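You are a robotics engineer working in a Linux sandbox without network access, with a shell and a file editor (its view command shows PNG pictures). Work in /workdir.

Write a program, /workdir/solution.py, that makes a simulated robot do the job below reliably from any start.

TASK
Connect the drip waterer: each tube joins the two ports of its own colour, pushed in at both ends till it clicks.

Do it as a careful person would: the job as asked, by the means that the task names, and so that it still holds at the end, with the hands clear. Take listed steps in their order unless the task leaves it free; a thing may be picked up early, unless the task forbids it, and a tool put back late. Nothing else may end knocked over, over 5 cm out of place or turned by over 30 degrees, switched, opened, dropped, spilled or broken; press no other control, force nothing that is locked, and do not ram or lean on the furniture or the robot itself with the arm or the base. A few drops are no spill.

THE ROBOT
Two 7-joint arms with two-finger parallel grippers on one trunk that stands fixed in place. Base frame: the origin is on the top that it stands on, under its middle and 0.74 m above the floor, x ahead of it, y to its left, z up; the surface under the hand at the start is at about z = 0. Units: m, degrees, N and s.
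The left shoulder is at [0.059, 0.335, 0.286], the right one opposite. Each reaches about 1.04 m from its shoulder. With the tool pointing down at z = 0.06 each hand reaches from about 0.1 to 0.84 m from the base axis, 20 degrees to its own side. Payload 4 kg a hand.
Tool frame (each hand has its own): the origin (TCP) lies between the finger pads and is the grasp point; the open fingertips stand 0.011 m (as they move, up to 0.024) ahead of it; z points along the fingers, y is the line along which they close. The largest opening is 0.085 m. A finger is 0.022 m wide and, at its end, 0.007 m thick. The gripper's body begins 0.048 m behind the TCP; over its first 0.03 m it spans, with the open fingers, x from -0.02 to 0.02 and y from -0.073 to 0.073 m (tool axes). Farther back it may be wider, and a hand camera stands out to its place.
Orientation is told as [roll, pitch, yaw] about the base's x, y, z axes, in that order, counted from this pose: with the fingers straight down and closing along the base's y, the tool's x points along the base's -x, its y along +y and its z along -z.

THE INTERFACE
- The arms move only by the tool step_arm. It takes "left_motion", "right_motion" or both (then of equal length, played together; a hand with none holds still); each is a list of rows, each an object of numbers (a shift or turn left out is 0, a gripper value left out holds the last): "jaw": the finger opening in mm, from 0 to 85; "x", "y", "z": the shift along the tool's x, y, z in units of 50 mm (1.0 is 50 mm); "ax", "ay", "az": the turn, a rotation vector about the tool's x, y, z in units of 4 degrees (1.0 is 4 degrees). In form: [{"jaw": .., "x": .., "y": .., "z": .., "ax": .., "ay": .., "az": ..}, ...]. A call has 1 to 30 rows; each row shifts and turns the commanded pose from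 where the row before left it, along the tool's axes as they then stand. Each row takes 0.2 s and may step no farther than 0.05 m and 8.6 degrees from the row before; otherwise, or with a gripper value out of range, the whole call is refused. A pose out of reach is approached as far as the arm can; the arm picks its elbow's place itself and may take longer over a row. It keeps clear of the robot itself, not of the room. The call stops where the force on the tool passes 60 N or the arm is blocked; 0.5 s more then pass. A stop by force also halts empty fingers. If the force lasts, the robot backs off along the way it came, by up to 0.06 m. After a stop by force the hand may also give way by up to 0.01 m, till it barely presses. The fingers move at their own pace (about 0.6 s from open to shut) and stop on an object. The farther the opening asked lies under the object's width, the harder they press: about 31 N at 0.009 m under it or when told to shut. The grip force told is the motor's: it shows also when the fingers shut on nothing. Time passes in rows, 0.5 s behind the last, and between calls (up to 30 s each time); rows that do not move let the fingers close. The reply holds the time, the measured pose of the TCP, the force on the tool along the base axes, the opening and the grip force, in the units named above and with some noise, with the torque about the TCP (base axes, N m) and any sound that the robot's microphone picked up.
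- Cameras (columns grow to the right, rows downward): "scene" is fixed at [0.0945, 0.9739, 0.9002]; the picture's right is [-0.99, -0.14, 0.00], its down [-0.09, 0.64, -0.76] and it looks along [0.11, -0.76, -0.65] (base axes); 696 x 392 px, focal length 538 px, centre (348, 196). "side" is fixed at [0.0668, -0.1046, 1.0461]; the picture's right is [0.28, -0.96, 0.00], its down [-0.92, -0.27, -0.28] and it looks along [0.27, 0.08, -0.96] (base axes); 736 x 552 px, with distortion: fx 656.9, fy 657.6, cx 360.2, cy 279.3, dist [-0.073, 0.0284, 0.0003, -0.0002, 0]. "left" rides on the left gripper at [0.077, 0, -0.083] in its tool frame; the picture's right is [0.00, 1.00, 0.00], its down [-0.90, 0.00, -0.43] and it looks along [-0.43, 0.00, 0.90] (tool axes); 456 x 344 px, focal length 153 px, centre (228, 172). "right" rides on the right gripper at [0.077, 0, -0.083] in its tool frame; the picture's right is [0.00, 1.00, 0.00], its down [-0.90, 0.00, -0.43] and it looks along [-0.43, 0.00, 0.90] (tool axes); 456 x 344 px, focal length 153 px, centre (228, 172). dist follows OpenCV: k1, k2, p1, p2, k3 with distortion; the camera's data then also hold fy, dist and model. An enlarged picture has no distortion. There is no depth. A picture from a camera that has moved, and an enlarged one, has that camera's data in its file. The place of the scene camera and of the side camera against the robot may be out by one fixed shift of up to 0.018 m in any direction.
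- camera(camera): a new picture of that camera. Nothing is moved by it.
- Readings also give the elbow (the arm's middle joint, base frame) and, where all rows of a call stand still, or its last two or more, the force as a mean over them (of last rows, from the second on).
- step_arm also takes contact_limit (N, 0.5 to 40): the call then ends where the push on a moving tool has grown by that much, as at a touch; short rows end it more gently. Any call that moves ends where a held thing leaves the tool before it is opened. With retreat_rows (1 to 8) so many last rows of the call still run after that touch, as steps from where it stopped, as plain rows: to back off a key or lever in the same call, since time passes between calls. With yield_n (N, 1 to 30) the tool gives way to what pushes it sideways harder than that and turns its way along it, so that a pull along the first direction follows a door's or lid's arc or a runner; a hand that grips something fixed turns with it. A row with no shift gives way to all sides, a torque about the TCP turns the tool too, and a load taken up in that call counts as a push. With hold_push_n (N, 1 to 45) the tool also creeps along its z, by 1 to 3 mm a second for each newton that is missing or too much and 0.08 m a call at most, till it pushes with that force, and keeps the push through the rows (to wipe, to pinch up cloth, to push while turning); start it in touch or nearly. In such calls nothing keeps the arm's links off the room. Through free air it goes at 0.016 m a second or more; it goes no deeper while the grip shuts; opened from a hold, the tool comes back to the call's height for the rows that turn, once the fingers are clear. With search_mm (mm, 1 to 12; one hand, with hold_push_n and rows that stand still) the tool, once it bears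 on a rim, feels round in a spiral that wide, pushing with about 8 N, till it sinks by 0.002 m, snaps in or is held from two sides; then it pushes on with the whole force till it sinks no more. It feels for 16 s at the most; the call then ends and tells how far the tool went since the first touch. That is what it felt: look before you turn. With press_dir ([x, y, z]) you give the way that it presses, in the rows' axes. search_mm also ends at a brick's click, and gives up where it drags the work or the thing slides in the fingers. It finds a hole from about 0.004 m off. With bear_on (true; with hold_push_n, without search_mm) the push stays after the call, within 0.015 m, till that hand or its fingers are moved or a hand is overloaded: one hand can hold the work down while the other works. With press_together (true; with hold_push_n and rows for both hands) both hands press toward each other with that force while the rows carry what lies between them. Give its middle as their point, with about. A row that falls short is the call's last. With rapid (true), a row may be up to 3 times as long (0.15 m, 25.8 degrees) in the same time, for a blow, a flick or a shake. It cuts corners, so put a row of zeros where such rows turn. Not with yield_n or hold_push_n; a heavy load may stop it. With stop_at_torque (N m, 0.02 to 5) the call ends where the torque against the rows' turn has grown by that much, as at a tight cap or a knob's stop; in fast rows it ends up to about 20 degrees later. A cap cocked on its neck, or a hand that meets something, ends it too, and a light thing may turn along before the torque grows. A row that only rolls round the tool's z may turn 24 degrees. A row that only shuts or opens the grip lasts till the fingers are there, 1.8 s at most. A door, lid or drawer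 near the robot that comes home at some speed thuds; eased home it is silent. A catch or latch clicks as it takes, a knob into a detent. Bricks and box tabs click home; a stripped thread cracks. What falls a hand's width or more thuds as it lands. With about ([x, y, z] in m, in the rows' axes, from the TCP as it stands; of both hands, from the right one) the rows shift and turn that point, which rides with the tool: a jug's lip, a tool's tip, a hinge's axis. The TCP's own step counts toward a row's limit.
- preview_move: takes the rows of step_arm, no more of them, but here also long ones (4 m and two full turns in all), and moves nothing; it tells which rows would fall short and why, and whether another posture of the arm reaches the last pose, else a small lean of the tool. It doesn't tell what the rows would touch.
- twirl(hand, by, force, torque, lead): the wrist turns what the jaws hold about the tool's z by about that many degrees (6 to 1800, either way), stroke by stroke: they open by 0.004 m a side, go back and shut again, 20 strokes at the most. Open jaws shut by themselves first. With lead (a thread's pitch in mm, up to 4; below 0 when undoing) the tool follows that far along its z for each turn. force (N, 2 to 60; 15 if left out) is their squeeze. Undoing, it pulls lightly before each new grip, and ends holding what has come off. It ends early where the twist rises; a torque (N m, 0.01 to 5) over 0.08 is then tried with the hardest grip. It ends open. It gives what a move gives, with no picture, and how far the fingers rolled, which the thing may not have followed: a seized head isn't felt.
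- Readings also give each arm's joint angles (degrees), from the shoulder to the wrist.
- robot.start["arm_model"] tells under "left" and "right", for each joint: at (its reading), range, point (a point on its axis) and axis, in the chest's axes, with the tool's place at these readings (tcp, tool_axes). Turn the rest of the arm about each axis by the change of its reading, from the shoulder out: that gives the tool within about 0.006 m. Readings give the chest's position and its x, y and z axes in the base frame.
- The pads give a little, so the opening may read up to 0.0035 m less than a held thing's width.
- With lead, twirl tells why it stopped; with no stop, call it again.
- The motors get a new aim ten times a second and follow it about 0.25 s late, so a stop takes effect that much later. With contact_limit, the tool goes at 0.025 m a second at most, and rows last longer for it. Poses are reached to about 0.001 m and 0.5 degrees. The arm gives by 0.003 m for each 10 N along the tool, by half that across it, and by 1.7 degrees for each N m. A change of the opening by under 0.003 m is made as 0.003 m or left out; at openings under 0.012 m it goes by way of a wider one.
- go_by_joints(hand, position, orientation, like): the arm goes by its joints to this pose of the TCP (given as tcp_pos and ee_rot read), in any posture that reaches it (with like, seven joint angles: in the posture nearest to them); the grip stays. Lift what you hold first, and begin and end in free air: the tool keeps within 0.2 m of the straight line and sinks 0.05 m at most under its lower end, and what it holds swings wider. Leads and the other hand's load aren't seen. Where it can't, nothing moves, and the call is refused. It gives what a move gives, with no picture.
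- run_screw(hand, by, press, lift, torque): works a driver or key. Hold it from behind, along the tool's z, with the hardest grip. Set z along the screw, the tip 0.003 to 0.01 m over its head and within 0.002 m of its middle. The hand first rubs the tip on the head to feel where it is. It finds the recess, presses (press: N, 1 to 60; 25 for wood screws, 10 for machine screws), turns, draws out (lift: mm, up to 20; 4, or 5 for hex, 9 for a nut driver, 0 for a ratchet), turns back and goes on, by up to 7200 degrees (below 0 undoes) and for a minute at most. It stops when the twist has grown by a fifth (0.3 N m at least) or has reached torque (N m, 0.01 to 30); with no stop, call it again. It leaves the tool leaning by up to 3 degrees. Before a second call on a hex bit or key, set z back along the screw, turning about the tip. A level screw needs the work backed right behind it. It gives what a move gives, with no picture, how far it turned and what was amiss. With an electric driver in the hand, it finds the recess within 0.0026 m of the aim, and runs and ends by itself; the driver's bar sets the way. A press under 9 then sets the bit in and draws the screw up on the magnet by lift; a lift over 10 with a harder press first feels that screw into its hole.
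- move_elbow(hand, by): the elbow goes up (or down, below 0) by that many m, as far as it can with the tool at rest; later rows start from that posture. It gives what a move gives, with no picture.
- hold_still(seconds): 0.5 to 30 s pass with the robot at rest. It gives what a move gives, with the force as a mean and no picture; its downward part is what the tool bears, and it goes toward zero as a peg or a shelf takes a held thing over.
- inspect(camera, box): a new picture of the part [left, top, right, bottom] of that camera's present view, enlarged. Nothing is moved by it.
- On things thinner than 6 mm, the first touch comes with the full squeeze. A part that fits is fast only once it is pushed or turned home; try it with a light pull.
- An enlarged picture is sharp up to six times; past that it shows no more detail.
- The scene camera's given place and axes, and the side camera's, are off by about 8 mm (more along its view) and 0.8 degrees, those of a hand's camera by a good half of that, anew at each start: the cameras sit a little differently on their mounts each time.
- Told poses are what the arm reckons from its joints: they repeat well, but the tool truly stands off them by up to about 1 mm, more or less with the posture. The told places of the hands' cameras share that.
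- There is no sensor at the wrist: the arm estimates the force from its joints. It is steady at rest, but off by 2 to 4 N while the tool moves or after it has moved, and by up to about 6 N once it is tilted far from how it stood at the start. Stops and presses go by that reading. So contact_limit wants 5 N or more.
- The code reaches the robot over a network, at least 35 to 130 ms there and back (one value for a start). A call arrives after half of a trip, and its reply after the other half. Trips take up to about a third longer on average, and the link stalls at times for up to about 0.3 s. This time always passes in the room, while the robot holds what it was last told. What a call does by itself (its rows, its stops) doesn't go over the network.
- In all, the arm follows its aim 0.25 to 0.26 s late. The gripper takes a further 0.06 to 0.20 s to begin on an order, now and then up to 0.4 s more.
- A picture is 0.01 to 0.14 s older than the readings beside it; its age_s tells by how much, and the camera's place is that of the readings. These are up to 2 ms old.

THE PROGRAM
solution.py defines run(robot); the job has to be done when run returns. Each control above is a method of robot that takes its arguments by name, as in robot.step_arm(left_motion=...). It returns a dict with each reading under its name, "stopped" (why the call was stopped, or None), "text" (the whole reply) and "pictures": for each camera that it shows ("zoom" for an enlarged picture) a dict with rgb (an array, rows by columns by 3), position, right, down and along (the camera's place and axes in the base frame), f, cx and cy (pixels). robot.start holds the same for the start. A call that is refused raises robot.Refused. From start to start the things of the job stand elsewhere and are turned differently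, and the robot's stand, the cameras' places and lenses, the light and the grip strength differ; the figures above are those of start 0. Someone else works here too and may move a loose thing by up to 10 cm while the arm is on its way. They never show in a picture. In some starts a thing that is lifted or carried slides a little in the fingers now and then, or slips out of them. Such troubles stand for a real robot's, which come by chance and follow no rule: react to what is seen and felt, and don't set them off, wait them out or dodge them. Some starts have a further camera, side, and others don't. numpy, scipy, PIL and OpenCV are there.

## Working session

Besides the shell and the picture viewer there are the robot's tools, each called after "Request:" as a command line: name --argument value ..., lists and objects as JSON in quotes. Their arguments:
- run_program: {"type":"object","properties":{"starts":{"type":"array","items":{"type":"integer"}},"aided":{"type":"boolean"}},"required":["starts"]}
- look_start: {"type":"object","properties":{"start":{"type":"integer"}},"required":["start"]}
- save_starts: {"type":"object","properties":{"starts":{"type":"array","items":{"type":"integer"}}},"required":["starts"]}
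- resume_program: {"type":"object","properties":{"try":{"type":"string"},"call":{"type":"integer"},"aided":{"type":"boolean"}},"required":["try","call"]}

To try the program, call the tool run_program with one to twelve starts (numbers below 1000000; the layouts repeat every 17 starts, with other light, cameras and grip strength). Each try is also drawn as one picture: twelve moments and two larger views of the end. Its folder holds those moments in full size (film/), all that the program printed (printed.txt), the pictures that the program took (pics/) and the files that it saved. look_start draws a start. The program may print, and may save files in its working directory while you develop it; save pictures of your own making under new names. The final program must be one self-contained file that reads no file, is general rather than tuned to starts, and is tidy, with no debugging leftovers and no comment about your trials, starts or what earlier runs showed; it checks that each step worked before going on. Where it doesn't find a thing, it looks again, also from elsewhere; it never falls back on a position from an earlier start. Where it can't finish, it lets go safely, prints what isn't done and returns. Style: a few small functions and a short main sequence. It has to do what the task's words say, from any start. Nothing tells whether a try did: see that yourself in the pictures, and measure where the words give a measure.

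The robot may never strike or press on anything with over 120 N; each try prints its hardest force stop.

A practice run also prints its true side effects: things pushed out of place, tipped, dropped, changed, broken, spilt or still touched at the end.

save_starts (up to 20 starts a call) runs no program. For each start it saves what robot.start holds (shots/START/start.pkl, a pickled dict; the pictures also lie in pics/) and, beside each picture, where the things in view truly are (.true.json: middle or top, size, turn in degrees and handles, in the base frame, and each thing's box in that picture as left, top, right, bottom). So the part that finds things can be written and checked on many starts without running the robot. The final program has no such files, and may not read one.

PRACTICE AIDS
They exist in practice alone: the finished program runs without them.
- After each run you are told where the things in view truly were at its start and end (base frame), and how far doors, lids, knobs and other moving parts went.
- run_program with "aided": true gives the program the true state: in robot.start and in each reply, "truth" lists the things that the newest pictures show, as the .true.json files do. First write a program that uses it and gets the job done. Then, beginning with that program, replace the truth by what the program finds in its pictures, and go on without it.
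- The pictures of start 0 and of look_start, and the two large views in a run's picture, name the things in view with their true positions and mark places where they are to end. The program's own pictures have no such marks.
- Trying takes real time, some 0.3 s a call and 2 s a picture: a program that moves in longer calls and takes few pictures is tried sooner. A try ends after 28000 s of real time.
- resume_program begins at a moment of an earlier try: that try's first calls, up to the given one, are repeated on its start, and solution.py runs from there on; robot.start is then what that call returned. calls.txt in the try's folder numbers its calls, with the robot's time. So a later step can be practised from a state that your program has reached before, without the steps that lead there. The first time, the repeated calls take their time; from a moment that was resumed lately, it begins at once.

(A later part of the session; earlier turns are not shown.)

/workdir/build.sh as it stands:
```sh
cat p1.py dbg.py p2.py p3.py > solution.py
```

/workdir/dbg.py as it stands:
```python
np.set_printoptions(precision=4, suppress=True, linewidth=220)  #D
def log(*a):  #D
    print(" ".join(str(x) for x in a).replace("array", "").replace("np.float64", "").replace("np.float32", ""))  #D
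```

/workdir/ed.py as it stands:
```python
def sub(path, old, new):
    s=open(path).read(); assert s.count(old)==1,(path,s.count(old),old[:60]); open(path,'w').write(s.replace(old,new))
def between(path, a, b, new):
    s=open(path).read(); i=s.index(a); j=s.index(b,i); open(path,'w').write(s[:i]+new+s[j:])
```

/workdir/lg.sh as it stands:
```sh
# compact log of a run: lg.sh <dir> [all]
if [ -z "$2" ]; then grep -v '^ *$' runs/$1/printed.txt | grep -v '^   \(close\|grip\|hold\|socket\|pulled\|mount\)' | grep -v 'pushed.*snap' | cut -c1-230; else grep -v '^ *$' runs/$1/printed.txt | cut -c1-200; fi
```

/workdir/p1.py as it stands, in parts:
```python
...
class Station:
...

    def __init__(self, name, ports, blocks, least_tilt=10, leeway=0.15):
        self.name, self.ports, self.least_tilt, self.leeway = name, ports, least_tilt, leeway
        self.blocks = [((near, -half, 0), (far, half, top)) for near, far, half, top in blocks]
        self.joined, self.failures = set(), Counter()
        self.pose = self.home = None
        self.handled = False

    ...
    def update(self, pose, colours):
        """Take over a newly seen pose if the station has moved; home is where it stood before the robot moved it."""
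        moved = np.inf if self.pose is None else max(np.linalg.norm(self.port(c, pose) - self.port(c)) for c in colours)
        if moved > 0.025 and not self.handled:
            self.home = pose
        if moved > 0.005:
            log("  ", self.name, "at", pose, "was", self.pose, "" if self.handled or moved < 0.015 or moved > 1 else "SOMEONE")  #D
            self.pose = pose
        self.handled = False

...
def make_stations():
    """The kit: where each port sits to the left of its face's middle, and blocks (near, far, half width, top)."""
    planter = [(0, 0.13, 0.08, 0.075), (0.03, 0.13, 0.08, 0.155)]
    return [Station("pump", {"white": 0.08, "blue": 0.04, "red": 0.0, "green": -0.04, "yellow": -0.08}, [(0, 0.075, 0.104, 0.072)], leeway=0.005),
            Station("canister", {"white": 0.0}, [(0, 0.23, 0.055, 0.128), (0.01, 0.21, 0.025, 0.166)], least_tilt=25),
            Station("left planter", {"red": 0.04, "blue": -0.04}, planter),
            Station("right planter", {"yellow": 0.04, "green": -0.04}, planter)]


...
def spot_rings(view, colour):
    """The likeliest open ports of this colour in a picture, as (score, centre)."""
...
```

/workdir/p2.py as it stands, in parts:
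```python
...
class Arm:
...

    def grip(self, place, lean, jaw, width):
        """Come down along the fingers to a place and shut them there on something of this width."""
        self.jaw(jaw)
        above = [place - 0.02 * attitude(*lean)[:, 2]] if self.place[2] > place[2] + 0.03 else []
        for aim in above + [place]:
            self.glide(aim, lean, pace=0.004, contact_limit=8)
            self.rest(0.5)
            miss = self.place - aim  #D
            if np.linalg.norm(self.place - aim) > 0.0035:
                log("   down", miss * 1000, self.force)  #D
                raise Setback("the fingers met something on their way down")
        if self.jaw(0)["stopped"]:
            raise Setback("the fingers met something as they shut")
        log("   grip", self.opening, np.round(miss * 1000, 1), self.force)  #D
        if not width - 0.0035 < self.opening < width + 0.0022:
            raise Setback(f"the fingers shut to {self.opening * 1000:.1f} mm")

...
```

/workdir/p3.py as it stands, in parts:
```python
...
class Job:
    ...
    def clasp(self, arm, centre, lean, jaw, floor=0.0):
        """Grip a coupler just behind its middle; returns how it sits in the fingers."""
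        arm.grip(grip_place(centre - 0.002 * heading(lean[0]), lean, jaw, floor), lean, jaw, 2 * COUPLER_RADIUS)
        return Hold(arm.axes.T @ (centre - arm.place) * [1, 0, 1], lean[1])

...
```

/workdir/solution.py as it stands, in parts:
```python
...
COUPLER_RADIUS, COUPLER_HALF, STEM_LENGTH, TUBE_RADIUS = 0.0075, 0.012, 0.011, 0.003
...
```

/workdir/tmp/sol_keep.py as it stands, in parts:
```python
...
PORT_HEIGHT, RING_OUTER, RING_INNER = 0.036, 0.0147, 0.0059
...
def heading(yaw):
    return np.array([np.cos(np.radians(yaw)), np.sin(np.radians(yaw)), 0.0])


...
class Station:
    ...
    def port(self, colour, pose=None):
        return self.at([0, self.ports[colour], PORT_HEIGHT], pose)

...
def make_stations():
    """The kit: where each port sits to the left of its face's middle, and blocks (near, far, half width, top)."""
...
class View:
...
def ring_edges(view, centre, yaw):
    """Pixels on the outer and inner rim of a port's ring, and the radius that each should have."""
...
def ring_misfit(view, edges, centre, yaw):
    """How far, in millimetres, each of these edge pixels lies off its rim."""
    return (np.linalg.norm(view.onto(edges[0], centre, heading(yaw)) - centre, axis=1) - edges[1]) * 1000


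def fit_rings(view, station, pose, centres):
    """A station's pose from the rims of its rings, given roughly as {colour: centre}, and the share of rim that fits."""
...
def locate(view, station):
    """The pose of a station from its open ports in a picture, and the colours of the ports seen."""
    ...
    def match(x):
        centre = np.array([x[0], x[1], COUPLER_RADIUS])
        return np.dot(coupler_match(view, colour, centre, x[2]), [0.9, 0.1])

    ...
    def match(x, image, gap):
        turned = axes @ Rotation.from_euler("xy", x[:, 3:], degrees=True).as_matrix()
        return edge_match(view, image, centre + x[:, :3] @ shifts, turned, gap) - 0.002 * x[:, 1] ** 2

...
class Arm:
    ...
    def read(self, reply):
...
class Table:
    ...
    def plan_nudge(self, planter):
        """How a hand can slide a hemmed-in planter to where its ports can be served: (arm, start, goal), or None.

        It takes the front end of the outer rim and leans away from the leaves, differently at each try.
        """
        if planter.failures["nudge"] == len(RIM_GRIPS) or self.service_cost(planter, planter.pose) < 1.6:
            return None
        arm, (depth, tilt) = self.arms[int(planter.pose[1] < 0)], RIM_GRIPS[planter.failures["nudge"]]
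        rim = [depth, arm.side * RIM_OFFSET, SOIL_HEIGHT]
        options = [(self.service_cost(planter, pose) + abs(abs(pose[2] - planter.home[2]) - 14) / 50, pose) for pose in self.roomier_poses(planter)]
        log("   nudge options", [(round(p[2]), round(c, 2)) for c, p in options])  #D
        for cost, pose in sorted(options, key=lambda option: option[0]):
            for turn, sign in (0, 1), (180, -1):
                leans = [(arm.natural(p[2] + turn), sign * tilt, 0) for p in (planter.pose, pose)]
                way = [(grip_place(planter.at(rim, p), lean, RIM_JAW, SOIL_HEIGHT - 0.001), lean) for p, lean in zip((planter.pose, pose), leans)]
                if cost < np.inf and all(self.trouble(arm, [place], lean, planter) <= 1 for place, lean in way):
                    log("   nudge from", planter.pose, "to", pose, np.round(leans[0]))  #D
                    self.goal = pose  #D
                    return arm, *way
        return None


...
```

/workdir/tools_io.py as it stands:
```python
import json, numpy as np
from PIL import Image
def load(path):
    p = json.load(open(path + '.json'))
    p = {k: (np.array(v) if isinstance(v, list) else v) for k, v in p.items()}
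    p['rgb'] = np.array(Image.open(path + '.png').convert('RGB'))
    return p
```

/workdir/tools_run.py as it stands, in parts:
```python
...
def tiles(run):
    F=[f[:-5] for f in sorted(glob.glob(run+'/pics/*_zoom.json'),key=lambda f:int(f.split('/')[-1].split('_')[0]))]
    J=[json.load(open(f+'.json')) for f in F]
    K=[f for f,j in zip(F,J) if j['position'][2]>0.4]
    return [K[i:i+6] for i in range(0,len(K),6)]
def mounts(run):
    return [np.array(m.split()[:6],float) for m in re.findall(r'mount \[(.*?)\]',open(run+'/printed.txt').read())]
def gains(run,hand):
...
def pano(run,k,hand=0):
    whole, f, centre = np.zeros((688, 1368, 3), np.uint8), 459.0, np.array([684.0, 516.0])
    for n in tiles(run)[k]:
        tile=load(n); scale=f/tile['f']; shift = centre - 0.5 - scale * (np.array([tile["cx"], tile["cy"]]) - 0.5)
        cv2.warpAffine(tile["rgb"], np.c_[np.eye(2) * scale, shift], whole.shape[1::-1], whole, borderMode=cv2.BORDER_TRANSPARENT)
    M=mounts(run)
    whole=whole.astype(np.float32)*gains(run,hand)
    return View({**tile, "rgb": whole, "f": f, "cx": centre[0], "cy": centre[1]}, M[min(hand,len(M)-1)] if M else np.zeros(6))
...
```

```bash
cd /workdir; cat > t_yaw.py <<'E'
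# single-ring yaw against two-ring yaw in the first survey, with free radii
from tools_run import *
def fit2(view, station, pose, centres):
    for _ in range(4):
        edges = {colour: ring_edges(view, centre, pose[2]) for colour, centre in centres.items()}
        fit = least_squares(lambda p: np.concatenate([ring_misfit(view, e, station.port(c, p[:3]), p[2])-np.where(e[1]==RING_OUTER,p[3],p[4]) for c, e in edges.items()]),
                            np.r_[pose,0,0], loss="soft_l1", f_scale=0.3, x_scale=[0.001, 0.001, 1,1,1])
        pose, centres = fit.x[:3], {colour: station.port(colour, fit.x[:3]) for colour in centres}
    return fit.x
E=[]
for run in sorted(glob.glob('runs/02[015]_*')):
    try:
        v=pano(run,0,0); out=[]; o2=[]; sw=[]
        for st in make_stations()[2:]:
            pose,cs=locate(v,st)
            if len(cs)<2: continue
            for c in cs:
                p=np.r_[(st.port(c,pose)-st.ports[c]*heading(90))[:2],0]
                out.append(fit_rings(v,st,p,{c:st.port(c,pose)})[0][2]-pose[2])
                x=fit2(v,st,p,{c:st.port(c,pose)}); o2.append(x[2]-pose[2]); sw.append(x[3:]); E.append((out[-1],o2[-1]))
        print(run[5:],np.round(out,1),np.round(o2,1),np.round(np.mean(sw,0),2))
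    except Exception as e: print(run,repr(e))
E=np.array(E); print(np.sqrt((E**2).mean(0)),np.abs(E).max(0))
E
python t_yaw.py 2>&1 | grep -v '^   '
```

```text
020_start86 [-0.9 -0.7  0.7  0.4] [ 0.2 -0.  -0.2 -0.2] [-0.32  0.15]
020_start93 [-0.8 -0.3  0.5  0.4] [ 0.1 -0.2  0.8  0. ] [-0.17 -0.05]
021_start100 [-1.8 -1.   0.4  0.6] [-0.4 -0.1 -1.1 -0.1] [-0.33  0.15]
021_start85 [-1.2 -0.6  0.6  0.8] [ 0.2  0.2 -0.2  0.2] [-0.3  -0.01]
021_start88 [-2.3 -1.9  1.5  1.6] [-0.2  0.   0.3 -0.1] [-0.47  0.15]
021_start90 [-0.4 -0.3  0.8  0.4] [ 0.2  0.3  0.8 -0.3] [-0.36  0.31]
021_start91 [-1.  -0.6  0.7  0.8] [ 0.1  0.1 -0.1  0.1] [-0.33  0.08]
021_start94 [-2.7 -1.7  1.6  1.3] [-0.7  0.2  0.1 -0.6] [-0.51  0.14]
021_start96 [-1.9 -1.2  1.7  1.4] [-0.   0.1  0.6  0.3] [-0.54  0.33]
021_start98 [-1.7 -0.8  1.4  0.6] [ 0.1  0.3  0.5 -0.1] [-0.4   0.18]
021_start99 [-1.8 -1.3  0.7  0.3] [-0.3 -0.1  0.6 -0.6] [-0.37  0.16]
025_start101 [-1.3  0.4] [0.3 2.3] [-0.36  0.31]
025_start103 [-2.5 -2.1  0.8  1.7] [ 0.3 -0.   0.2 -0.4] [-0.58  0.4 ]
025_start110 [-1.6 -0.9  1.2  0.6] [ 0.   0.2  0.4 -0.3] [-0.36  0.07]
025_start219 [-2.7 -1.7  1.7  1.2] [-0.  -0.4 -0.6  0.2] [-0.52  0.11]
025_start87 [-2.3 -2.3  4.3  1.5] [-0.4  0.7 -1.  -0.9] [-0.72  0.45]
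025_start89 [-1.4 -0.7  1.4  0.6] [ 0.  -0.1  0.7 -0.1] [-0.34  0.12]
025_start92 [-3.2 -2.3] [-0.1  0.2] [-0.78  0.86]
025_start95 [-1.2 -0.7  2.4  0.7] [-0.1  0.   0.9 -0.2] [-0.41  0.18]
025_start97 [-0.4 -0.3  0.9  0.6] [ 0.2 -0.2  0.   0.2] [-0.2   0.01]
[1.4537 0.4663] [4.2585 2.2707]
```

```bash
cd /workdir; cat > tmp/e1.py <<'E'
from ed import *
between('p1.py','def fit_rings(','def locate(','''def fit_rings(view, station, pose, centres):
    """A station's pose from the rims of its rings, given roughly as {colour: centre}, and the share of rim that fits.

    Blur makes a ring look narrower, so the radius of each rim is left a little free.
    """
    def misfit(x):
        rims = [ring_misfit(view, e, station.port(c, x[:3]), x[2]) - np.where(e[1] == RING_OUTER, x[3], x[4]) for c, e in edges.items()]
        return np.r_[np.concatenate(rims), x[3:] / 2]

    for _ in range(4):
        edges = {colour: ring_edges(view, centre, pose[2]) for colour, centre in centres.items()}
        if sum(len(radii) for _, radii in edges.values()) < 20:
            return pose, 0.0
        fit = least_squares(misfit, np.r_[pose, 0, 0], loss="soft_l1", f_scale=0.3, x_scale=[0.001, 0.001, 1, 1, 1])
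        pose, centres = fit.x[:3], {colour: station.port(colour, fit.x[:3]) for colour in centres}
    return pose, (np.abs(fit.fun[:-2]) < 1.0).sum() / (96 * len(centres))


''')
E
cat ed.py; python tmp/e1.py; sh build.sh; grep -n -A22 "^def fit_rings" p1.py | tail -8
cat > t_yaw.py <<'E'
from tools_run import *
E=[]
for run in sorted(glob.glob('runs/02[15]_*')):
    t=open(run+'/printed.txt').read()
    if 'nudge from' in t: continue
    v=pano(run,0,0); S=make_stations()[1:]
    for st in S: st.pose=locate(v,st)[0]
    for k in range(1,len(tiles(run))):
        v=pano(run,k,0)
        for st in S:
            if st.pose is None: continue
            for c in st.ports:
                for _,centre in spot_rings(v,c):
                    if np.linalg.norm(centre-st.port(c))<0.02:
                        p,share=fit_rings(v,st,np.r_[(centre-st.ports[c]*heading(90))[:2],0],{c:centre})
                        E.append((S.index(st),share,p[2]-st.pose[2],np.linalg.norm(st.port(c,p)-st.port(c))*1000))
                        if abs(E[-1][2])>2 and share>0.4: print(run[5:],k,st.name,c,np.round(E[-1][1:],2),v.origin[:2].round(2))
E=np.array(E); np.save('tmp/E.npy',E)
for lo,hi in ((0.4,0.6),(0.6,0.75),(0.75,0.9),(0.9,1.01)):
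    m=(E[:,1]>=lo)&(E[:,1]<hi); print(lo,hi,m.sum(),np.percentile(np.abs(E[m,2]),[50,90,99,100]) if m.any() else '')
E
timeout 570 python t_yaw.py 2>&1 | grep -v '^   ' | tail -40
```

```text
def sub(path, old, new):
    s=open(path).read(); assert s.count(old)==1,(path,s.count(old),old[:60]); open(path,'w').write(s.replace(old,new))
def between(path, a, b, new):
    s=open(path).read(); i=s.index(a); j=s.index(b,i); open(path,'w').write(s[:i]+new+s[j:])
262-    return pose, (np.abs(fit.fun[:-2]) < 1.0).sum() / (96 * len(centres))
263-
264-
265-def locate(view, station):
266-    """The pose of a station from its open ports in a picture, and the colours of the ports seen."""
267-    rings = [(colour, score, centre) for colour in station.open_ports() for score, centre in spot_rings(view, colour)
268-             if station.pose is None or np.linalg.norm(centre - station.port(colour)) < station.leeway]
269-    best = (0.0, None, {})
021_start90 1 right planter yellow [ 0.81 -4.53  1.28] [ 0.19 -0.  ]
021_start94 1 right planter yellow [0.93 2.51 1.29] [ 0.19 -0.01]
025_start219 1 right planter yellow [0.88 2.14 0.7 ] [ 0.18 -0.  ]
0.4 0.6 8 [0.5466 1.3395 1.7072 1.748 ]
0.6 0.75 6 [0.3022 0.4964 0.5926 0.6033]
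0.75 0.9 108 [0.187  0.6544 2.0919 4.527 ]
0.9 1.01 820 [0.2096 0.6163 1.1229 2.5091]
```

```bash
cd /workdir; cat > tmp/e1.py <<'E'
from ed import *
sub('p1.py','''        moved = np.inf if self.pose is None else max(np.linalg.norm(self.port(c, pose) - self.port(c)) for c in colours)
        if moved > 0.025 and not self.handled:
            self.home = pose
        if moved > 0.005:''','''        moved = np.inf if self.pose is None else max(np.linalg.norm(self.port(c, pose) - self.port(c)) for c in colours)
        if moved > 0.025 and not self.handled:
            self.home = pose
        if not self.fixed and (moved > 0.004 or abs(pose[2] - self.pose[2]) > 1.5):''')
sub('p1.py','''least_tilt=10, leeway=0.15):
        self.name, self.ports, self.least_tilt, self.leeway = name, ports, least_tilt, leeway''','''least_tilt=10, fixed=False):
        self.name, self.ports, self.least_tilt, self.fixed = name, ports, least_tilt, fixed''')
sub('p1.py','leeway=0.005)','fixed=True)')
sub('p1.py','< station.leeway]','< (0.005 if station.fixed else 0.15)]')
E
python tmp/e1.py; sh build.sh; grep -n leeway p?.py; sh lg.sh 025_start87 all | sed -n '30,160p' | grep -v '^   \(hold\|socket\|pulled\|in \|full\)' | cut -c1-170
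```

```text
   pushed [ 1.1  0.4 -0.4] [-6.9 -0.2 -1.2] snap
connect blue [0.4206 0.2081] to left planter left [88. 16. -8.]
   close [-1.6874 -0.2028] 0.1 0.94
   grip 0.0153 [-0.2  0.4 -0.2] [0.7 0.6 0.7]
   pushed [ 0.2 -0.7  0.2] [-4.4 -1.1  1.4] snap
   weak survey ['right planter', 'left planter', 'canister', 'pump'] [('white', ([0.3881, 0.0353]), 112, (0.7)), ('white', ([0.3818, 0.2713]), -93, (0.53)), ('white', ([0
connect blue [ 0.4072 -0.1603] to pump right [-88.  16.   0.]
   close [-2.5929  0.3797] 3.8 0.74
Setback: the coupler does not lie as it seemed to
   weak survey ['right planter', 'left planter', 'canister', 'pump'] [('blue', ([ 0.4076, -0.161 ]), -96, (0.54)), ('blue', ([ 0.4051, -0.1598]), -88, (0.62))]
   no plan for blue [ 0.4051 -0.1598] -88 pump right crowded None
   no plan for blue [ 0.4051 -0.1598] -88 pump left crowded None
   rest at [ 0.34 -0.14] -88 0.12
shift blue [ 0.4051 -0.1598] -88 right [ 0.4051 -0.1598] [-88.  10.   0.] 22 0.0051
   close [-0.2381 -0.0418] 4.6 0.75
   grip 0.0123 [ 0.1 -0.6 -0.2] [-5.  -1.9 11.7]
     > None pop [ 0.3437 -0.1407  0.1039] [10.3 -8.  -3.2] 482.1
Setback: it slipped out of the fingers
The green tube has come out of the pump.
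   right planter at [ 0.5596 -0.2642  1.7741] was [ 0.5602 -0.2697  1.7534] 
   no plan for blue [ 0.4083 -0.1571] -77 pump right crowded None
   no plan for blue [ 0.4083 -0.1571] -77 pump left crowded None
   rest at [0.34 0.  ] -77 0.17
shift blue [ 0.4083 -0.1571] -77 right [ 0.4083 -0.1571] [-77.   0.   0.] 22 0.0051
   close [0.9619 0.1566] -0.1 0.96
   grip 0.0147 [-0.  -0.4 -0. ] [ 0.7 -0.8 -1.6]
connect blue [0.34 0.  ] to pump right [-77.  16.   0.] regrip
   caged 10.8 1.9 15 0.87
   grip 0.0147 [-0.  -0.3  0.3] [0.9 0.6 0. ]
   again 11.2 0.68
   grip 0.0147 [ 0.2  0.3 -0.3] [1.3 0.2 0.1]
     > stopped in row 6 (right hand): the force on the tool changed by as much as was a None [ 0.4379 -0.0144  0.0526] [-0.2  1.3 -3. ] 561.3
   pushed [-3.5  1.   2.7] [ 1.   0.3 -2.3] snap
connect green [ 0.3252 -0.0734] to pump left [87. 16.  0.]
   close [0.7799 0.989 ] -1.6 0.91
   grip 0.0147 [-0.4  0.3  0.7] [-0.8  0.3  1.9]
   pushed [ 0.5 -0.  -0.2] [-8.8 -0.4  1.1] snap
   no plan for white [0.3815 0.3151] 90 canister left  [0.386  0.2606 0.003 ]
connect white [0.3891 0.0276] to pump right [-91.  16.   0.]
   close [-1.9113 -1.2132] 2.4 0.98
   grip 0.0147 [ 0.1 -0.1 -0.3] [ 0.5 -0.8 -0.6]
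   pushed [ 0.1  0.2 -0.1] [-6.  -1.1 -0.4] snap
   weak survey ['right planter', 'left planter', 'canister', 'pump'] [('yellow', ([ 0.3833, -0.1799]), -82, (0.53)), ('yellow', ([ 0.383 , -0.1906]), -87, (0.51)), ('whit
   no plan for white [0.3635 0.2369] 84 canister left crowded None
   no plan for white [0.3635 0.2369] 84 canister right crowded None
   rest at [0.36 0.16] 84 0.13
shift white [0.3635 0.2369] 84 left [0.3608 0.202 ] [89. 10.  0.] 13 0
   grip 0.0048 [ 0.2  0.1 -0.2] [ 0.3 -1.   1.5]
   no plan for white [0.3396 0.1945] 68 canister left crowded None
   no plan for white [0.3396 0.1945] 68 canister right crowded None
   rest at [0.36 0.16] 68 0.09
shift white [0.3396 0.1945] 68 left [0.3396 0.1945] [68.  0.  0.] 22 0.0051
   close [-3.2523 -0.4959] 1.3 0.91
   grip 0.0147 [ 0.6 -0.2 -0.2] [-0.3  1.7  0.6]
connect white [0.36 0.16] to canister left [68. 28.  0.] regrip
   caged 5.2 -1.1 -11 0.76
   grip 0.0156 [ 0.  -0.2  0.4] [-0.8 -1.2 -0.8]
   again 4.6 0.51
   grip 0.0129 [ 0.2 -0.1  0.1] [-0.5 -3.1  3.8]
     > stopped in row 7 (left hand): the force on the tool changed by as much as was as None [0.4442 0.16   0.0452] [-2.1 -0.5 -0.6] 836.5
     > stopped in row 3 (left hand): the held thing left the tool; the commanded pose i None [0.4485 0.1579 0.0459] [-0.4 -0.7 -2.2] 839.0
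   pushed [-11.  -2.   1.] [-0.4 -0.7 -2.2] None
   trouble: the white coupler slipped out of the fingers
Setback: the white coupler slipped out of the fingers
   no plan for white [0.4691 0.2166] 45 canister right  None
   no plan for white [0.4691 0.2166] 45 canister left  None
   rest at [0.4  0.18] 15 0.19
shift white [0.4691 0.2166] 45 left [0.4691 0.2166] [ 45.  20. -15.] 22 0
   close [-2.6104 -0.2028] -0.8 0.85
   grip 0.0156 [ 0.2 -0.3 -0.8] [ 0.3  0.  -0.3]
     > stopped in row 4 (left hand): the force on the tool changed by as much as was as None [0.3916 0.1781 0.0316] [ 0.3 -0.3  2.9] 884.8
connect white [0.4  0.18] to canister left [15. 28.  8.] regrip
     > stopped in row 1 (left hand): the force on the tool changed by as much as was as None [0.3933 0.1791 0.0288] [ 0.  -0.8  0.9] 887.6
   caged 6.2 1.2 -158 0.71
   grip 0.0156 [-0.6  0.   0.9] [-0.1  0.1  0.4]
   again 2.6 0.49
   grip 0.0165 [ 0.8 -0.4 -0.4] [-0.4 -0.1  0.8]
     > stopped in row 7 (left hand): the force on the tool changed by as much as was as None [0.4541 0.1561 0.0563] [-0.8  1.1 -1.4] 914.6
   pushed [ 0.   0.1 -2.2] [-13.    0.9   3.5] None
   pushed [-1.3 -0.6  0.3] [-2.1  2.8 -0.5] None
   trouble: the white coupler did not click home
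   rest at [0.4  0.12] -6 0.13
     > stopped in row 4 (left hand): the force on the tool changed by as much as was as None [0.3895 0.1207 0.0443] [0.1 0.1 0. ] 959.4
Setback: the white coupler did not click home
```

```bash
cd /workdir; python - <<'E'
import glob,re,collections
C=collections.defaultdict(list)
for f in sorted(glob.glob('runs/01[6-9]_*/printed.txt')+glob.glob('runs/02[0-5]_*/printed.txt')):
    L=[l.rstrip() for l in open(f) if l.strip()]
    for i,l in enumerate(L):
        m=re.match(r'   grip ([\d.]+) \[(.*?)\] \[(.*?)\]',l)
        if m:
            o=float(m.group(1)); fz=float(m.group(3).split()[2]); res='-'
            for k in L[i+1:]:
                if k.startswith('   pushed'): res='snap' if 'snap' in k else 'nosnap'; break
                if k.startswith('Setback') or 'trouble' in k: res='bad'; break
                if k.startswith(('connect','shift','   grip')): break
            C[o].append(res)
            if fz>6.5: print(f[5:18],l,res)
for o in sorted(C): print(o,dict(collections.Counter(C[o])))
E
```

```text
017_start53/p    grip 0.0107 [ 0.2  0.3 -0.5] [-2.9 -1.  15.7] bad
020_start86/p    grip 0.0124 [ 0.3 -0.1  1.8] [ 5.  -0.2  7.1] -
025_start87/p    grip 0.0123 [ 0.1 -0.6 -0.2] [-5.  -1.9 11.7] bad
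0.0 {'bad': 2}
0.0036 {'-': 1}
0.0038 {'-': 1}
0.0039 {'-': 1}
0.004 {'-': 3}
0.0043 {'-': 6}
0.0044 {'-': 7}
0.0045 {'-': 3}
0.0046 {'-': 1}
0.0048 {'-': 4}
0.0049 {'-': 1}
0.0087 {'bad': 1, '-': 1}
0.0088 {'-': 4}
0.0089 {'-': 2}
0.0091 {'-': 3}
0.0092 {'bad': 1, '-': 2}
0.0107 {'bad': 1}
0.0117 {'bad': 1}
0.0123 {'bad': 1}
0.0124 {'-': 1}
0.0129 {'nosnap': 1}
0.0137 {'bad': 1}
0.0147 {'snap': 90, '-': 15, 'bad': 13, 'nosnap': 6}
0.0148 {'snap': 111, '-': 17, 'bad': 1, 'nosnap': 1}
0.0149 {'snap': 45, '-': 6, 'nosnap': 5}
0.015 {'snap': 8, '-': 1}
0.0151 {'snap': 16, '-': 4, 'nosnap': 2}
0.0152 {'snap': 39, '-': 2, 'bad': 4, 'nosnap': 2}
0.0153 {'snap': 9, 'nosnap': 5, 'bad': 1}
0.0154 {'nosnap': 1, 'snap': 1, '-': 1}
0.0155 {'bad': 3, '-': 2, 'snap': 3}
0.0156 {'-': 6, 'snap': 1}
0.0157 {'bad': 5, '-': 9, 'nosnap': 1, 'snap': 1}
0.0159 {'-': 1, 'bad': 1}
0.016 {'snap': 5, 'bad': 4, '-': 2, 'nosnap': 1}
0.0161 {'snap': 1}
0.0165 {'-': 1, 'nosnap': 1}
```

```bash
cd /workdir; cat > tmp/e1.py <<'E'
from ed import *
sub('p2.py','''    def grip(self, place, lean, jaw, width):
        """Come down along the fingers to a place and shut them there on something of this width."""''','''    def grip(self, place, lean, jaw, width, give=0.0035):
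        """Come down along the fingers to a place and shut them there on something of this width, which may give a little."""''')
sub('p2.py','if not width - 0.0035 < self.opening','if not width - give < self.opening')
sub('p3.py','lean, jaw, 2 * COUPLER_RADIUS)\n','lean, jaw, 2 * COUPLER_RADIUS, 0.0012)\n')
E
python tmp/e1.py; sh build.sh; python -c "import ast;ast.parse(open('solution.py').read())"; cp solution.py tmp/sol_031.py
```

```text
(no output)
```

Request:
run_program --starts '[102,104,105,106,107,108,109,111,112,113,114,118]'

```text
start 102: the program ran to its end; ended at 729 s after 508 calls; force stops 0; side effects: none; picture: runs/031_start102/film.png
truly, at the start (base frame, m): red tube middle [0.183, 0.018, 0.003]; red coupler middle [0.209, 0.297, 0.007], turned -7.0 degrees; red coupler middle [0.157, -0.26, 0.007], turned -7.0 degrees; blue tube middle [0.265, -0.01, 0.003]; blue coupler middle [0.286, 0.239, 0.007], turned -7.0 degrees; blue coupler middle [0.244, -0.258, 0.007], turned -7.0 degrees; green tube middle [0.349, -0.223, 0.004]; green coupler middle [0.324, -0.04, 0.007], turned 6.0 degrees; green coupler middle [0.375, -0.406, 0.007], turned 6.0 degrees; yellow tube middle [0.407, -0.216, 0.004]; yellow coupler middle [0.365, -0.067, 0.007], turned 15.0 degrees; yellow coupler middle [0.449, -0.365, 0.007], turned 15.0 degrees; white tube middle [0.346, 0.234, 0.004]; white coupler middle [0.293, 0.368, 0.007], turned 20.0 degrees; white coupler middle [0.398, 0.099, 0.007], turned 20.0 degrees; water canister middle [0.621, 0.134, 0.083], turned -98.0 degrees
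truly, at the end (base frame, m): red tube middle [0.355, 0.136, 0.017]; red coupler middle [0.454, 0.343, 0.036], turned -80.0 degrees; red coupler middle [0.469, -0.055, 0.036], turned -147.0 degrees; blue tube middle [0.357, 0.114, 0.014]; blue coupler middle [0.471, 0.265, 0.036], turned -79.0 degrees; blue coupler middle [0.469, -0.015, 0.035], turned 4.0 degrees; green tube middle [0.406, -0.223, 0.027]; green coupler middle [0.47, -0.095, 0.036], turned -113.0 degrees; green coupler middle [0.492, -0.331, 0.036], turned -78.0 degrees; yellow tube middle [0.396, -0.207, 0.022]; yellow coupler middle [0.47, -0.135, 0.036], turned 159.0 degrees; yellow coupler middle [0.475, -0.253, 0.036], turned -71.0 degrees; white tube middle [0.411, 0.09, 0.026]; white coupler middle [0.496, 0.151, 0.036], turned -97.0 degrees; white coupler middle [0.469, 0.025, 0.035], turned -10.0 degrees
                                                                                                                                                                                                                                                                                                                                                                                                                                                                                                                                                                                                                                                                                                                                                                                                                                                                                                                                                                                                                                                                                                                                                                                                                                                                                                                                                                                                                                                                                                                                                              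                                                                                                                                                                                                                                                                                                                                                                                                                                                                                                                                                                                                                                                                                                                                                                                                                                                                                                                                                                                           
Every tube has clicked home at both ends.

start 104: the program ran to its end; ended at 1338 s after 1042 calls; force stops 0; side effects: none; picture: runs/031_start104/film.png
truly, at the start (base frame, m): red tube middle [0.286, 0.123, 0.003]; red coupler middle [0.341, 0.398, 0.007], turned -13.0 degrees; red coupler middle [0.231, -0.15, 0.007], turned -13.0 degrees; blue tube middle [0.414, -0.041, 0.003]; blue coupler middle [0.419, 0.209, 0.007], turned -3.0 degrees; blue coupler middle [0.409, -0.29, 0.007], turned -3.0 degrees; green tube middle [0.443, -0.047, 0.004]; green coupler middle [0.43, 0.137, 0.007], turned 3.0 degrees; green coupler middle [0.457, -0.231, 0.007], turned 3.0 degrees; yellow tube middle [0.378, -0.216, 0.004]; yellow coupler middle [0.375, -0.062, 0.007], turned 0.0 degrees; yellow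 coupler middle [0.381, -0.371, 0.007], turned 0.0 degrees; white tube middle [0.383, 0.171, 0.004]; white coupler middle [0.379, 0.315, 0.007], turned 0.0 degrees; white coupler middle [0.387, 0.026, 0.007], turned 0.0 degrees; silver dragon planter middle [0.629, -0.247, 0.077], turned -103.0 degrees
truly, at the end (base frame, m): red tube middle [0.363, 0.147, 0.018]; red coupler middle [0.461, 0.355, 0.036], turned -99.0 degrees; red coupler middle [0.469, -0.055, 0.036], turned 8.0 degrees; blue tube middle [0.358, 0.12, 0.016]; blue coupler middle [0.466, 0.275, 0.036], turned -89.0 degrees; blue coupler middle [0.469, -0.015, 0.036], turned -86.0 degrees; green tube middle [0.433, -0.211, 0.021]; green coupler middle [0.469, -0.095, 0.036], turned -90.0 degrees; green coupler middle [0.552, -0.305, 0.036], turned -88.0 degrees; yellow tube middle [0.439, -0.204, 0.025]; yellow coupler middle [0.469, -0.135, 0.036], turned 119.0 degrees; yellow coupler middle [0.551, -0.225, 0.036], turned -88.0 degrees; white tube middle [0.381, 0.103, 0.013]; white coupler middle [0.366, 0.24, 0.008], turned 171.0 degrees; white coupler middle [0.469, 0.025, 0.035], turned 4.0 degrees
                                                                                                                                                                                                                                                                                                                                                                                                                                                                                                                                                                                                                                                                                                                                                                                                                                                                                                                                                                                                                                                                                                                                                                                                                                                 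                                                                                                                                                                                                                                                                                                                                                                                                                                                                                                                                                                                                                                                                                                                                                                                                                                                                                                                                                                                                                                                                                                                                                                                                                                                                                       
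Not done: the white tube is not plugged into the canister.

start 105: the program ran to its end; ended at 787 s after 527 calls; force stops 0; side effects: none; picture: runs/031_start105/film.png
truly, at the start (base frame, m): red tube middle [0.218, 0.072, 0.003]; red coupler middle [0.229, 0.352, 0.007], turned -4.0 degrees; red coupler middle [0.207, -0.207, 0.007], turned -4.0 degrees; blue tube middle [0.287, 0.074, 0.003]; blue coupler middle [0.287, 0.323, 0.007], turned -2.0 degrees; blue coupler middle [0.287, -0.175, 0.007], turned -2.0 degrees; green tube middle [0.326, -0.155, 0.004]; green coupler middle [0.319, 0.029, 0.007], turned 8.0 degrees; green coupler middle [0.337, -0.339, 0.007], turned 3.0 degrees; yellow tube middle [0.342, -0.202, 0.006]; yellow coupler middle [0.297, -0.055, 0.008], turned 98.0 degrees; yellow coupler middle [0.381, -0.351, 0.007], turned 11.0 degrees; white tube middle [0.342, 0.243, 0.004]; white coupler middle [0.32, 0.386, 0.007], turned 8.0 degrees; white coupler middle [0.364, 0.1, 0.007], turned 7.0 degrees; water canister middle [0.614, 0.133, 0.083], turned -90.0 degrees
truly, at the end (base frame, m): red tube middle [0.394, 0.133, 0.015]; red coupler middle [0.535, 0.332, 0.036], turned -77.0 degrees; red coupler middle [0.469, -0.055, 0.036], turned 41.0 degrees; blue tube middle [0.405, 0.127, 0.015]; blue coupler middle [0.56, 0.256, 0.036], turned 110.0 degrees; blue coupler middle [0.469, -0.015, 0.036], turned 72.0 degrees; green tube middle [0.386, -0.207, 0.019]; green coupler middle [0.469, -0.095, 0.036], turned 141.0 degrees; green coupler middle [0.465, -0.32, 0.036], turned -95.0 degrees; yellow tube middle [0.395, -0.194, 0.024]; yellow coupler middle [0.469, -0.135, 0.036], turned 127.0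 degrees; yellow coupler middle [0.48, -0.242, 0.036], turned -99.0 degrees; white tube middle [0.405, 0.077, 0.027]; white coupler middle [0.489, 0.133, 0.036], turned -180.0 degrees; white coupler middle [0.469, 0.025, 0.036], turned 88.0 degrees
                                                                                                                                                                                                                                                                                                                                                                                                                                                                                                                                                                                                                                                                                                                                                                                                                                                                                                                                                                                                                                                                                                                                                                                                                                                                                                                                                                                                                                                                                                                                                                                                                                                                                                                                                                                                                                                                                                                                                                                                                                                                                                                                                                                                                                       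                                                                                                                                                                                                                                                                                                                  
Every tube has clicked home at both ends.

start 106: the program ran to its end; ended at 772 s after 537 calls; force stops 0; side effects: none; picture: runs/031_start106/film.png
truly, at the start (base frame, m): red tube middle [0.235, -0.008, 0.003]; red coupler middle [0.217, 0.271, 0.007], turned 2.0 degrees; red coupler middle [0.252, -0.287, 0.007], turned 1.0 degrees; blue tube middle [0.395, 0.083, 0.006]; blue coupler middle [0.329, 0.317, 0.008], turned 117.0 degrees; blue coupler middle [0.447, -0.157, 0.008], turned 112.0 degrees; green tube middle [0.347, -0.22, 0.004]; green coupler middle [0.305, -0.041, 0.007], turned 12.0 degrees; green coupler middle [0.39, -0.4, 0.007], turned 12.0 degrees; yellow tube middle [0.412, -0.128, 0.004]; yellow coupler middle [0.417, 0.026, 0.007], turned 1.0 degrees; yellow coupler middle [0.408, -0.282, 0.007], turned -1.0 degrees; white tube middle [0.366, 0.241, 0.004]; white coupler middle [0.385, 0.383, 0.007], turned 0.0 degrees; white coupler middle [0.335, 0.101, 0.007], turned -9.0 degrees; water canister middle [0.554, 0.139, 0.083], turned -95.0 degrees
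truly, at the end (base frame, m): red tube middle [0.337, 0.132, 0.016]; red coupler middle [0.409, 0.351, 0.036], turned -75.0 degrees; red coupler middle [0.469, -0.055, 0.036], turned -12.0 degrees; blue tube middle [0.359, 0.091, 0.021]; blue coupler middle [0.431, 0.274, 0.036], turned -77.0 degrees; blue coupler middle [0.469, -0.015, 0.036], turned 72.0 degrees; green tube middle [0.391, -0.216, 0.026]; green coupler middle [0.469, -0.095, 0.036], turned -173.0 degrees; green coupler middle [0.468, -0.333, 0.036], turned -89.0 degrees; yellow tube middle [0.395, -0.186, 0.018]; yellow coupler middle [0.469, -0.135, 0.036], turned -89.0 degrees; yellow coupler middle [0.468, -0.253, 0.036], turned 88.0 degrees; white tube middle [0.379, 0.08, 0.026]; white coupler middle [0.429, 0.151, 0.036], turned -107.0 degrees; white coupler middle [0.469, 0.025, 0.036], turned 85.0 degrees
                                                                                                                                                                                                                                                                                                                                                                                                                                                                                                                                                                                                                                                                                                                                                                                                                                                                                                                                                                                                                                                                                                                                                                                                                                                                                                                                                                                                                                                                                                                                                             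                                                                                                                                                                                                                                                                                                                                                                                                                                                                                                                                                                                                                                                                                                                                                                                                                                                                                                                                                                                            
Every tube has clicked home at both ends.

start 107: the program ran to its end; ended at 764 s after 515 calls; force stops 0; side effects: none; picture: runs/031_start107/film.png
truly, at the start (base frame, m): red tube middle [0.205, -0.037, 0.003]; red coupler middle [0.195, 0.243, 0.007], turned 0.0 degrees; red coupler middle [0.215, -0.316, 0.007], turned 0.0 degrees; blue tube middle [0.296, -0.095, 0.003]; blue coupler middle [0.317, 0.154, 0.007], turned -7.0 degrees; blue coupler middle [0.275, -0.344, 0.007], turned -7.0 degrees; green tube middle [0.418, -0.192, 0.004]; green coupler middle [0.428, -0.007, 0.007], turned -4.0 degrees; green coupler middle [0.41, -0.376, 0.007], turned -4.0 degrees; yellow tube middle [0.344, -0.208, 0.004]; yellow coupler middle [0.359, -0.055, 0.007], turned -7.0 degrees; yellow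 coupler middle [0.328, -0.362, 0.007], turned -7.0 degrees; white tube middle [0.404, 0.254, 0.004]; white coupler middle [0.372, 0.395, 0.007], turned 11.0 degrees; white coupler middle [0.434, 0.113, 0.007], turned 11.0 degrees; silver dragon planter middle [0.536, -0.286, 0.077], turned -105.0 degrees
truly, at the end (base frame, m): red tube middle [0.344, 0.144, 0.017]; red coupler middle [0.419, 0.352, 0.036], turned -97.0 degrees; red coupler middle [0.469, -0.055, 0.035], turned 47.0 degrees; blue tube middle [0.335, 0.123, 0.013]; blue coupler middle [0.414, 0.272, 0.036], turned -94.0 degrees; blue coupler middle [0.469, -0.015, 0.036], turned 71.0 degrees; green tube middle [0.377, -0.197, 0.019]; green coupler middle [0.469, -0.095, 0.036], turned -89.0 degrees; green coupler middle [0.453, -0.306, 0.036], turned -103.0 degrees; yellow tube middle [0.391, -0.184, 0.024]; yellow coupler middle [0.47, -0.135, 0.036], turned -116.0 degrees; yellow coupler middle [0.473, -0.229, 0.036], turned -102.0 degrees; white tube middle [0.404, 0.083, 0.027]; white coupler middle [0.485, 0.145, 0.036], turned -87.0 degrees; white coupler middle [0.469, 0.025, 0.036], turned 22.0 degrees
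                                                                                                                                                                                                                                                                                                                                                                                                                                                                                                                                                                                                                                                                                                                                                                                                                                                                                                                                                                                                                                                                                                                                                                                                                                                                                                                                                                                                                                                                                                                                                                                                                                                                                                                                                                                                                                                                                                                                                                                                                                                                                                                                                                                                                                                                                                                                                                                                                                                                                                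                                                         
Every tube has clicked home at both ends.

start 108: the program ran to its end; ended at 733 s after 515 calls; force stops 0; side effects: none; picture: runs/031_start108/film.png
truly, at the start (base frame, m): red tube middle [0.193, 0.015, 0.003]; red coupler middle [0.201, 0.294, 0.007], turned -4.0 degrees; red coupler middle [0.185, -0.264, 0.007], turned -4.0 degrees; blue tube middle [0.293, 0.112, 0.003]; blue coupler middle [0.328, 0.359, 0.007], turned -10.0 degrees; blue coupler middle [0.257, -0.135, 0.007], turned -10.0 degrees; green tube middle [0.332, -0.193, 0.004]; green coupler middle [0.338, -0.008, 0.007], turned -3.0 degrees; green coupler middle [0.326, -0.377, 0.007], turned -3.0 degrees; yellow tube middle [0.437, -0.132, 0.004]; yellow coupler middle [0.422, 0.021, 0.007], turned 5.0 degrees; yellow coupler middle [0.452, -0.286, 0.007], turned 4.0 degrees; white tube middle [0.405, 0.074, 0.004]; white coupler middle [0.41, 0.219, 0.007], turned -3.0 degrees; white coupler middle [0.399, -0.07, 0.007], turned -4.0 degrees; water canister middle [0.573, 0.144, 0.083], turned -94.0 degrees
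truly, at the end (base frame, m): red tube middle [0.372, 0.147, 0.018]; red coupler middle [0.482, 0.35, 0.036], turned -88.0 degrees; red coupler middle [0.469, -0.055, 0.036], turned -38.0 degrees; blue tube middle [0.367, 0.123, 0.014]; blue coupler middle [0.487, 0.271, 0.036], turned 97.0 degrees; blue coupler middle [0.469, -0.015, 0.036], turned 19.0 degrees; green tube middle [0.388, -0.213, 0.025]; green coupler middle [0.469, -0.095, 0.036], turned 171.0 degrees; green coupler middle [0.467, -0.324, 0.036], turned -93.0 degrees; yellow tube middle [0.39, -0.197, 0.021]; yellow coupler middle [0.469, -0.135, 0.036], turned -96.0 degrees; yellow coupler middle [0.467, -0.244, 0.036], turned -89.0 degrees; white tube middle [0.387, 0.08, 0.026]; white coupler middle [0.448, 0.152, 0.036], turned 90.0 degrees; white coupler middle [0.469, 0.025, 0.036], turned 86.0 degrees
                                                                                                                                                                                                                                                                                                                                                                                                                                                                                                                                                                                                                                                                                                                                                                                                                                                                                                                                                                                                                                                                                                                                                                                                                                                                                                                                                                                                                                                                                                                                                                  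                                                                                                                                                                                                                                                                                                                                                                                                                                                                                                                                                                                                                                                                                                                                                                                                                                                                                                                                                                                       
Every tube has clicked home at both ends.

start 109: the program ran to its end; ended at 975 s after 624 calls; force stops 0; side effects: none; picture: runs/031_start109/film.png
truly, at the start (base frame, m): red tube middle [0.19, 0.05, 0.003]; red coupler middle [0.142, 0.326, 0.007], turned 8.0 degrees; red coupler middle [0.238, -0.225, 0.007], turned 8.0 degrees; blue tube middle [0.366, 0.148, 0.003]; blue coupler middle [0.424, 0.391, 0.007], turned -15.0 degrees; blue coupler middle [0.308, -0.095, 0.007], turned -16.0 degrees; green tube middle [0.425, -0.081, 0.004]; green coupler middle [0.418, 0.103, 0.007], turned 1.0 degrees; green coupler middle [0.433, -0.265, 0.007], turned 1.0 degrees; yellow tube middle [0.387, -0.214, 0.004]; yellow coupler middle [0.386, -0.059, 0.007], turned -1.0 degrees; yellow coupler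 middle [0.388, -0.368, 0.007], turned -1.0 degrees; white tube middle [0.309, 0.151, 0.004]; white coupler middle [0.313, 0.296, 0.007], turned -3.0 degrees; white coupler middle [0.305, 0.007, 0.007], turned -3.0 degrees; water canister middle [0.57, 0.152, 0.083], turned -88.0 degrees
truly, at the end (base frame, m): red tube middle [0.37, 0.14, 0.018]; red coupler middle [0.48, 0.35, 0.036], turned -76.0 degrees; red coupler middle [0.469, -0.055, 0.035], turned 12.0 degrees; blue tube middle [0.371, 0.125, 0.014]; blue coupler middle [0.496, 0.272, 0.036], turned 103.0 degrees; blue coupler middle [0.469, -0.015, 0.036], turned 25.0 degrees; green tube middle [0.421, -0.203, 0.018]; green coupler middle [0.469, -0.095, 0.036], turned -98.0 degrees; green coupler middle [0.538, -0.284, 0.036], turned -92.0 degrees; yellow tube middle [0.437, -0.191, 0.02]; yellow coupler middle [0.469, -0.134, 0.035], turned 146.0 degrees; yellow coupler middle [0.547, -0.205, 0.036], turned 45.0 degrees; white tube middle [0.385, 0.076, 0.026]; white coupler middle [0.445, 0.148, 0.036], turned -89.0 degrees; white coupler middle [0.469, 0.025, 0.036], turned 87.0 degrees
                                                                                                                                                                                                                                                                                                                                                                                                                                                                                                                                                                                                                                                                                                                                                                                                                                                                                                                                                                                                                                                                                                                                                                                                                                                                   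                                                                                                                                                                                                                                                                                                                                                                                                                                                                                                                                                                                                                                                                                                                                                                                                                                                                                                                                                                                                                                                                                                                                                                                                                                                                                      
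Every tube has clicked home at both ends.

start 111: the program ran to its end; ended at 725 s after 501 calls; force stops 0; side effects: none; picture: runs/031_start111/film.png
truly, at the start (base frame, m): red tube middle [0.226, -0.047, 0.003]; red coupler middle [0.248, 0.232, 0.007], turned -6.0 degrees; red coupler middle [0.205, -0.325, 0.007], turned -7.0 degrees; blue tube middle [0.277, 0.1, 0.003]; blue coupler middle [0.291, 0.349, 0.007], turned -5.0 degrees; blue coupler middle [0.263, -0.149, 0.007], turned -5.0 degrees; green tube middle [0.33, -0.212, 0.004]; green coupler middle [0.295, -0.03, 0.007], turned 9.0 degrees; green coupler middle [0.365, -0.393, 0.007], turned 9.0 degrees; yellow tube middle [0.454, -0.271, 0.004]; yellow coupler middle [0.433, -0.118, 0.007], turned 7.0 degrees; yellow coupler middle [0.476, -0.424, 0.007], turned 7.0 degrees; white tube middle [0.405, 0.166, 0.004]; white coupler middle [0.429, 0.309, 0.007], turned -10.0 degrees; white coupler middle [0.382, 0.024, 0.007], turned -11.0 degrees; silver dragon planter middle [0.552, -0.29, 0.077], turned -100.0 degrees
truly, at the end (base frame, m): red tube middle [0.359, 0.124, 0.014]; red coupler middle [0.467, 0.336, 0.036], turned -69.0 degrees; red coupler middle [0.469, -0.055, 0.035], turned 2.0 degrees; blue tube middle [0.373, 0.108, 0.015]; blue coupler middle [0.498, 0.262, 0.036], turned 115.0 degrees; blue coupler middle [0.469, -0.015, 0.036], turned 10.0 degrees; green tube middle [0.389, -0.206, 0.019]; green coupler middle [0.469, -0.095, 0.036], turned 122.0 degrees; green coupler middle [0.471, -0.316, 0.036], turned -97.0 degrees; yellow tube middle [0.398, -0.193, 0.023]; yellow coupler middle [0.469, -0.135, 0.036], turned 137.0 degrees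; yellow coupler middle [0.485, -0.237, 0.036], turned 75.0 degrees; white tube middle [0.399, 0.073, 0.025]; white coupler middle [0.476, 0.136, 0.036], turned -178.0 degrees; white coupler middle [0.469, 0.025, 0.036], turned 56.0 degrees
                                                                                                                                                                                                                                                                                                                                                                                                                                                                                                                                                                                                                                                                                                                                                                                                                                                                                                                                                                                                                                                                                                                                                                                                                                                                                                                                                                                                                                                                                                                                                                                                                                                                                                                                                                                                                                                                                                                                                                                                                                                                                                                                                                                                                                               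                                                                                                                                                                                                                                                                                                          
Every tube has clicked home at both ends.

start 112: the program ran to its end; ended at 818 s after 562 calls; force stops 0; side effects: none; picture: runs/031_start112/film.png
truly, at the start (base frame, m): red tube middle [0.254, 0.12, 0.003]; red coupler middle [0.245, 0.399, 0.007], turned 0.0 degrees; red coupler middle [0.263, -0.16, 0.007], turned 0.0 degrees; blue tube middle [0.293, 0.045, 0.003]; blue coupler middle [0.29, 0.295, 0.007], turned -1.0 degrees; blue coupler middle [0.295, -0.204, 0.007], turned -2.0 degrees; green tube middle [0.374, -0.111, 0.004]; green coupler middle [0.43, 0.065, 0.007], turned -19.0 degrees; green coupler middle [0.318, -0.287, 0.007], turned -20.0 degrees; yellow tube middle [0.386, -0.242, 0.004]; yellow coupler middle [0.364, -0.089, 0.008], turned 97.0 degrees; yellow coupler middle [0.407, -0.395, 0.007], turned 6.0 degrees; white tube middle [0.364, 0.156, 0.004]; white coupler middle [0.348, 0.299, 0.007], turned 5.0 degrees; white coupler middle [0.378, 0.012, 0.007], turned 5.0 degrees; silver dragon planter middle [0.588, -0.269, 0.077], turned -89.0 degrees
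truly, at the end (base frame, m): red tube middle [0.37, 0.149, 0.017]; red coupler middle [0.47, 0.361, 0.035], turned 176.0 degrees; red coupler middle [0.469, -0.055, 0.036], turned -13.0 degrees; blue tube middle [0.364, 0.132, 0.014]; blue coupler middle [0.476, 0.281, 0.036], turned 101.0 degrees; blue coupler middle [0.469, -0.015, 0.036], turned 120.0 degrees; green tube middle [0.41, -0.213, 0.021]; green coupler middle [0.469, -0.095, 0.036], turned -172.0 degrees; green coupler middle [0.514, -0.311, 0.036], turned -88.0 degrees; yellow tube middle [0.414, -0.199, 0.022]; yellow coupler middle [0.469, -0.135, 0.035], turned 154.0 degrees; yellow coupler middle [0.511, -0.231, 0.036], turned -86.0 degrees; white tube middle [0.401, 0.093, 0.027]; white coupler middle [0.473, 0.158, 0.036], turned -103.0 degrees; white coupler middle [0.469, 0.025, 0.036], turned -32.0 degrees
                                                                                                                                                                                                                                                                                                                                                                                                                                                                                                                                                                                                                                                                                                                                                                                                                                                                                                                                                                                                                                                                                                                                                                                                                                                                                                                                                                                                                                                                                                                                                            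                                                                                                                                                                                                                                                                                                                                                                                                                                                                                                                                                                                                                                                                                                                                                                                                                                                                                                                                                                                             
Every tube has clicked home at both ends.

start 113: the program ran to its end; ended at 1049 s after 710 calls; force stops 0; side effects: none; picture: runs/031_start113/film.png
truly, at the start (base frame, m): red tube middle [0.209, 0.078, 0.003]; red coupler middle [0.182, 0.356, 0.007], turned 4.0 degrees; red coupler middle [0.236, -0.2, 0.007], turned 3.0 degrees; blue tube middle [0.371, 0.011, 0.003]; blue coupler middle [0.327, 0.257, 0.007], turned 8.0 degrees; blue coupler middle [0.415, -0.234, 0.007], turned 8.0 degrees; green tube middle [0.43, -0.236, 0.004]; green coupler middle [0.409, -0.053, 0.007], turned 5.0 degrees; green coupler middle [0.451, -0.42, 0.007], turned 5.0 degrees; yellow tube middle [0.46, -0.077, 0.004]; yellow coupler middle [0.438, 0.076, 0.007], turned 7.0 degrees; yellow coupler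 middle [0.482, -0.23, 0.007], turned 7.0 degrees; white tube middle [0.364, 0.243, 0.004]; white coupler middle [0.353, 0.387, 0.007], turned 3.0 degrees; white coupler middle [0.374, 0.099, 0.007], turned 3.0 degrees; water canister middle [0.624, 0.156, 0.083], turned -87.0 degrees
truly, at the end (base frame, m): red tube middle [0.368, 0.147, 0.017]; red coupler middle [0.469, 0.353, 0.036], turned 98.0 degrees; red coupler middle [0.469, -0.055, 0.036], turned 42.0 degrees; blue tube middle [0.36, 0.13, 0.013]; blue coupler middle [0.469, 0.273, 0.036], turned -91.0 degrees; blue coupler middle [0.469, -0.015, 0.036], turned 15.0 degrees; green tube middle [0.405, -0.21, 0.019]; green coupler middle [0.469, -0.095, 0.036], turned -85.0 degrees; green coupler middle [0.502, -0.312, 0.036], turned -94.0 degrees; yellow tube middle [0.413, -0.196, 0.022]; yellow coupler middle [0.47, -0.135, 0.036], turned -160.0 degrees; yellow coupler middle [0.511, -0.233, 0.036], turned 83.0 degrees; white tube middle [0.411, 0.086, 0.027]; white coupler middle [0.498, 0.149, 0.036], turned -109.0 degrees; white coupler middle [0.469, 0.025, 0.036], turned 88.0 degrees
                                                                                                                                                                                                                                                                                                                                                                                                                                                                                                                                                                                                                                                                                                                                                                                                                                                                                                                                                                                                                                                                                                                                                                                                                                                                    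                                                                                                                                                                                                                                                                                                                                                                                                                                                                                                                                                                                                                                                                                                                                                                                                                                                                                                                                                                                                                                                                                                                                                                                                                                                                                     
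Every tube has clicked home at both ends.

start 114: the program ran to its end; ended at 1109 s after 805 calls; force stops 0; side effects: none; picture: runs/031_start114/film.png
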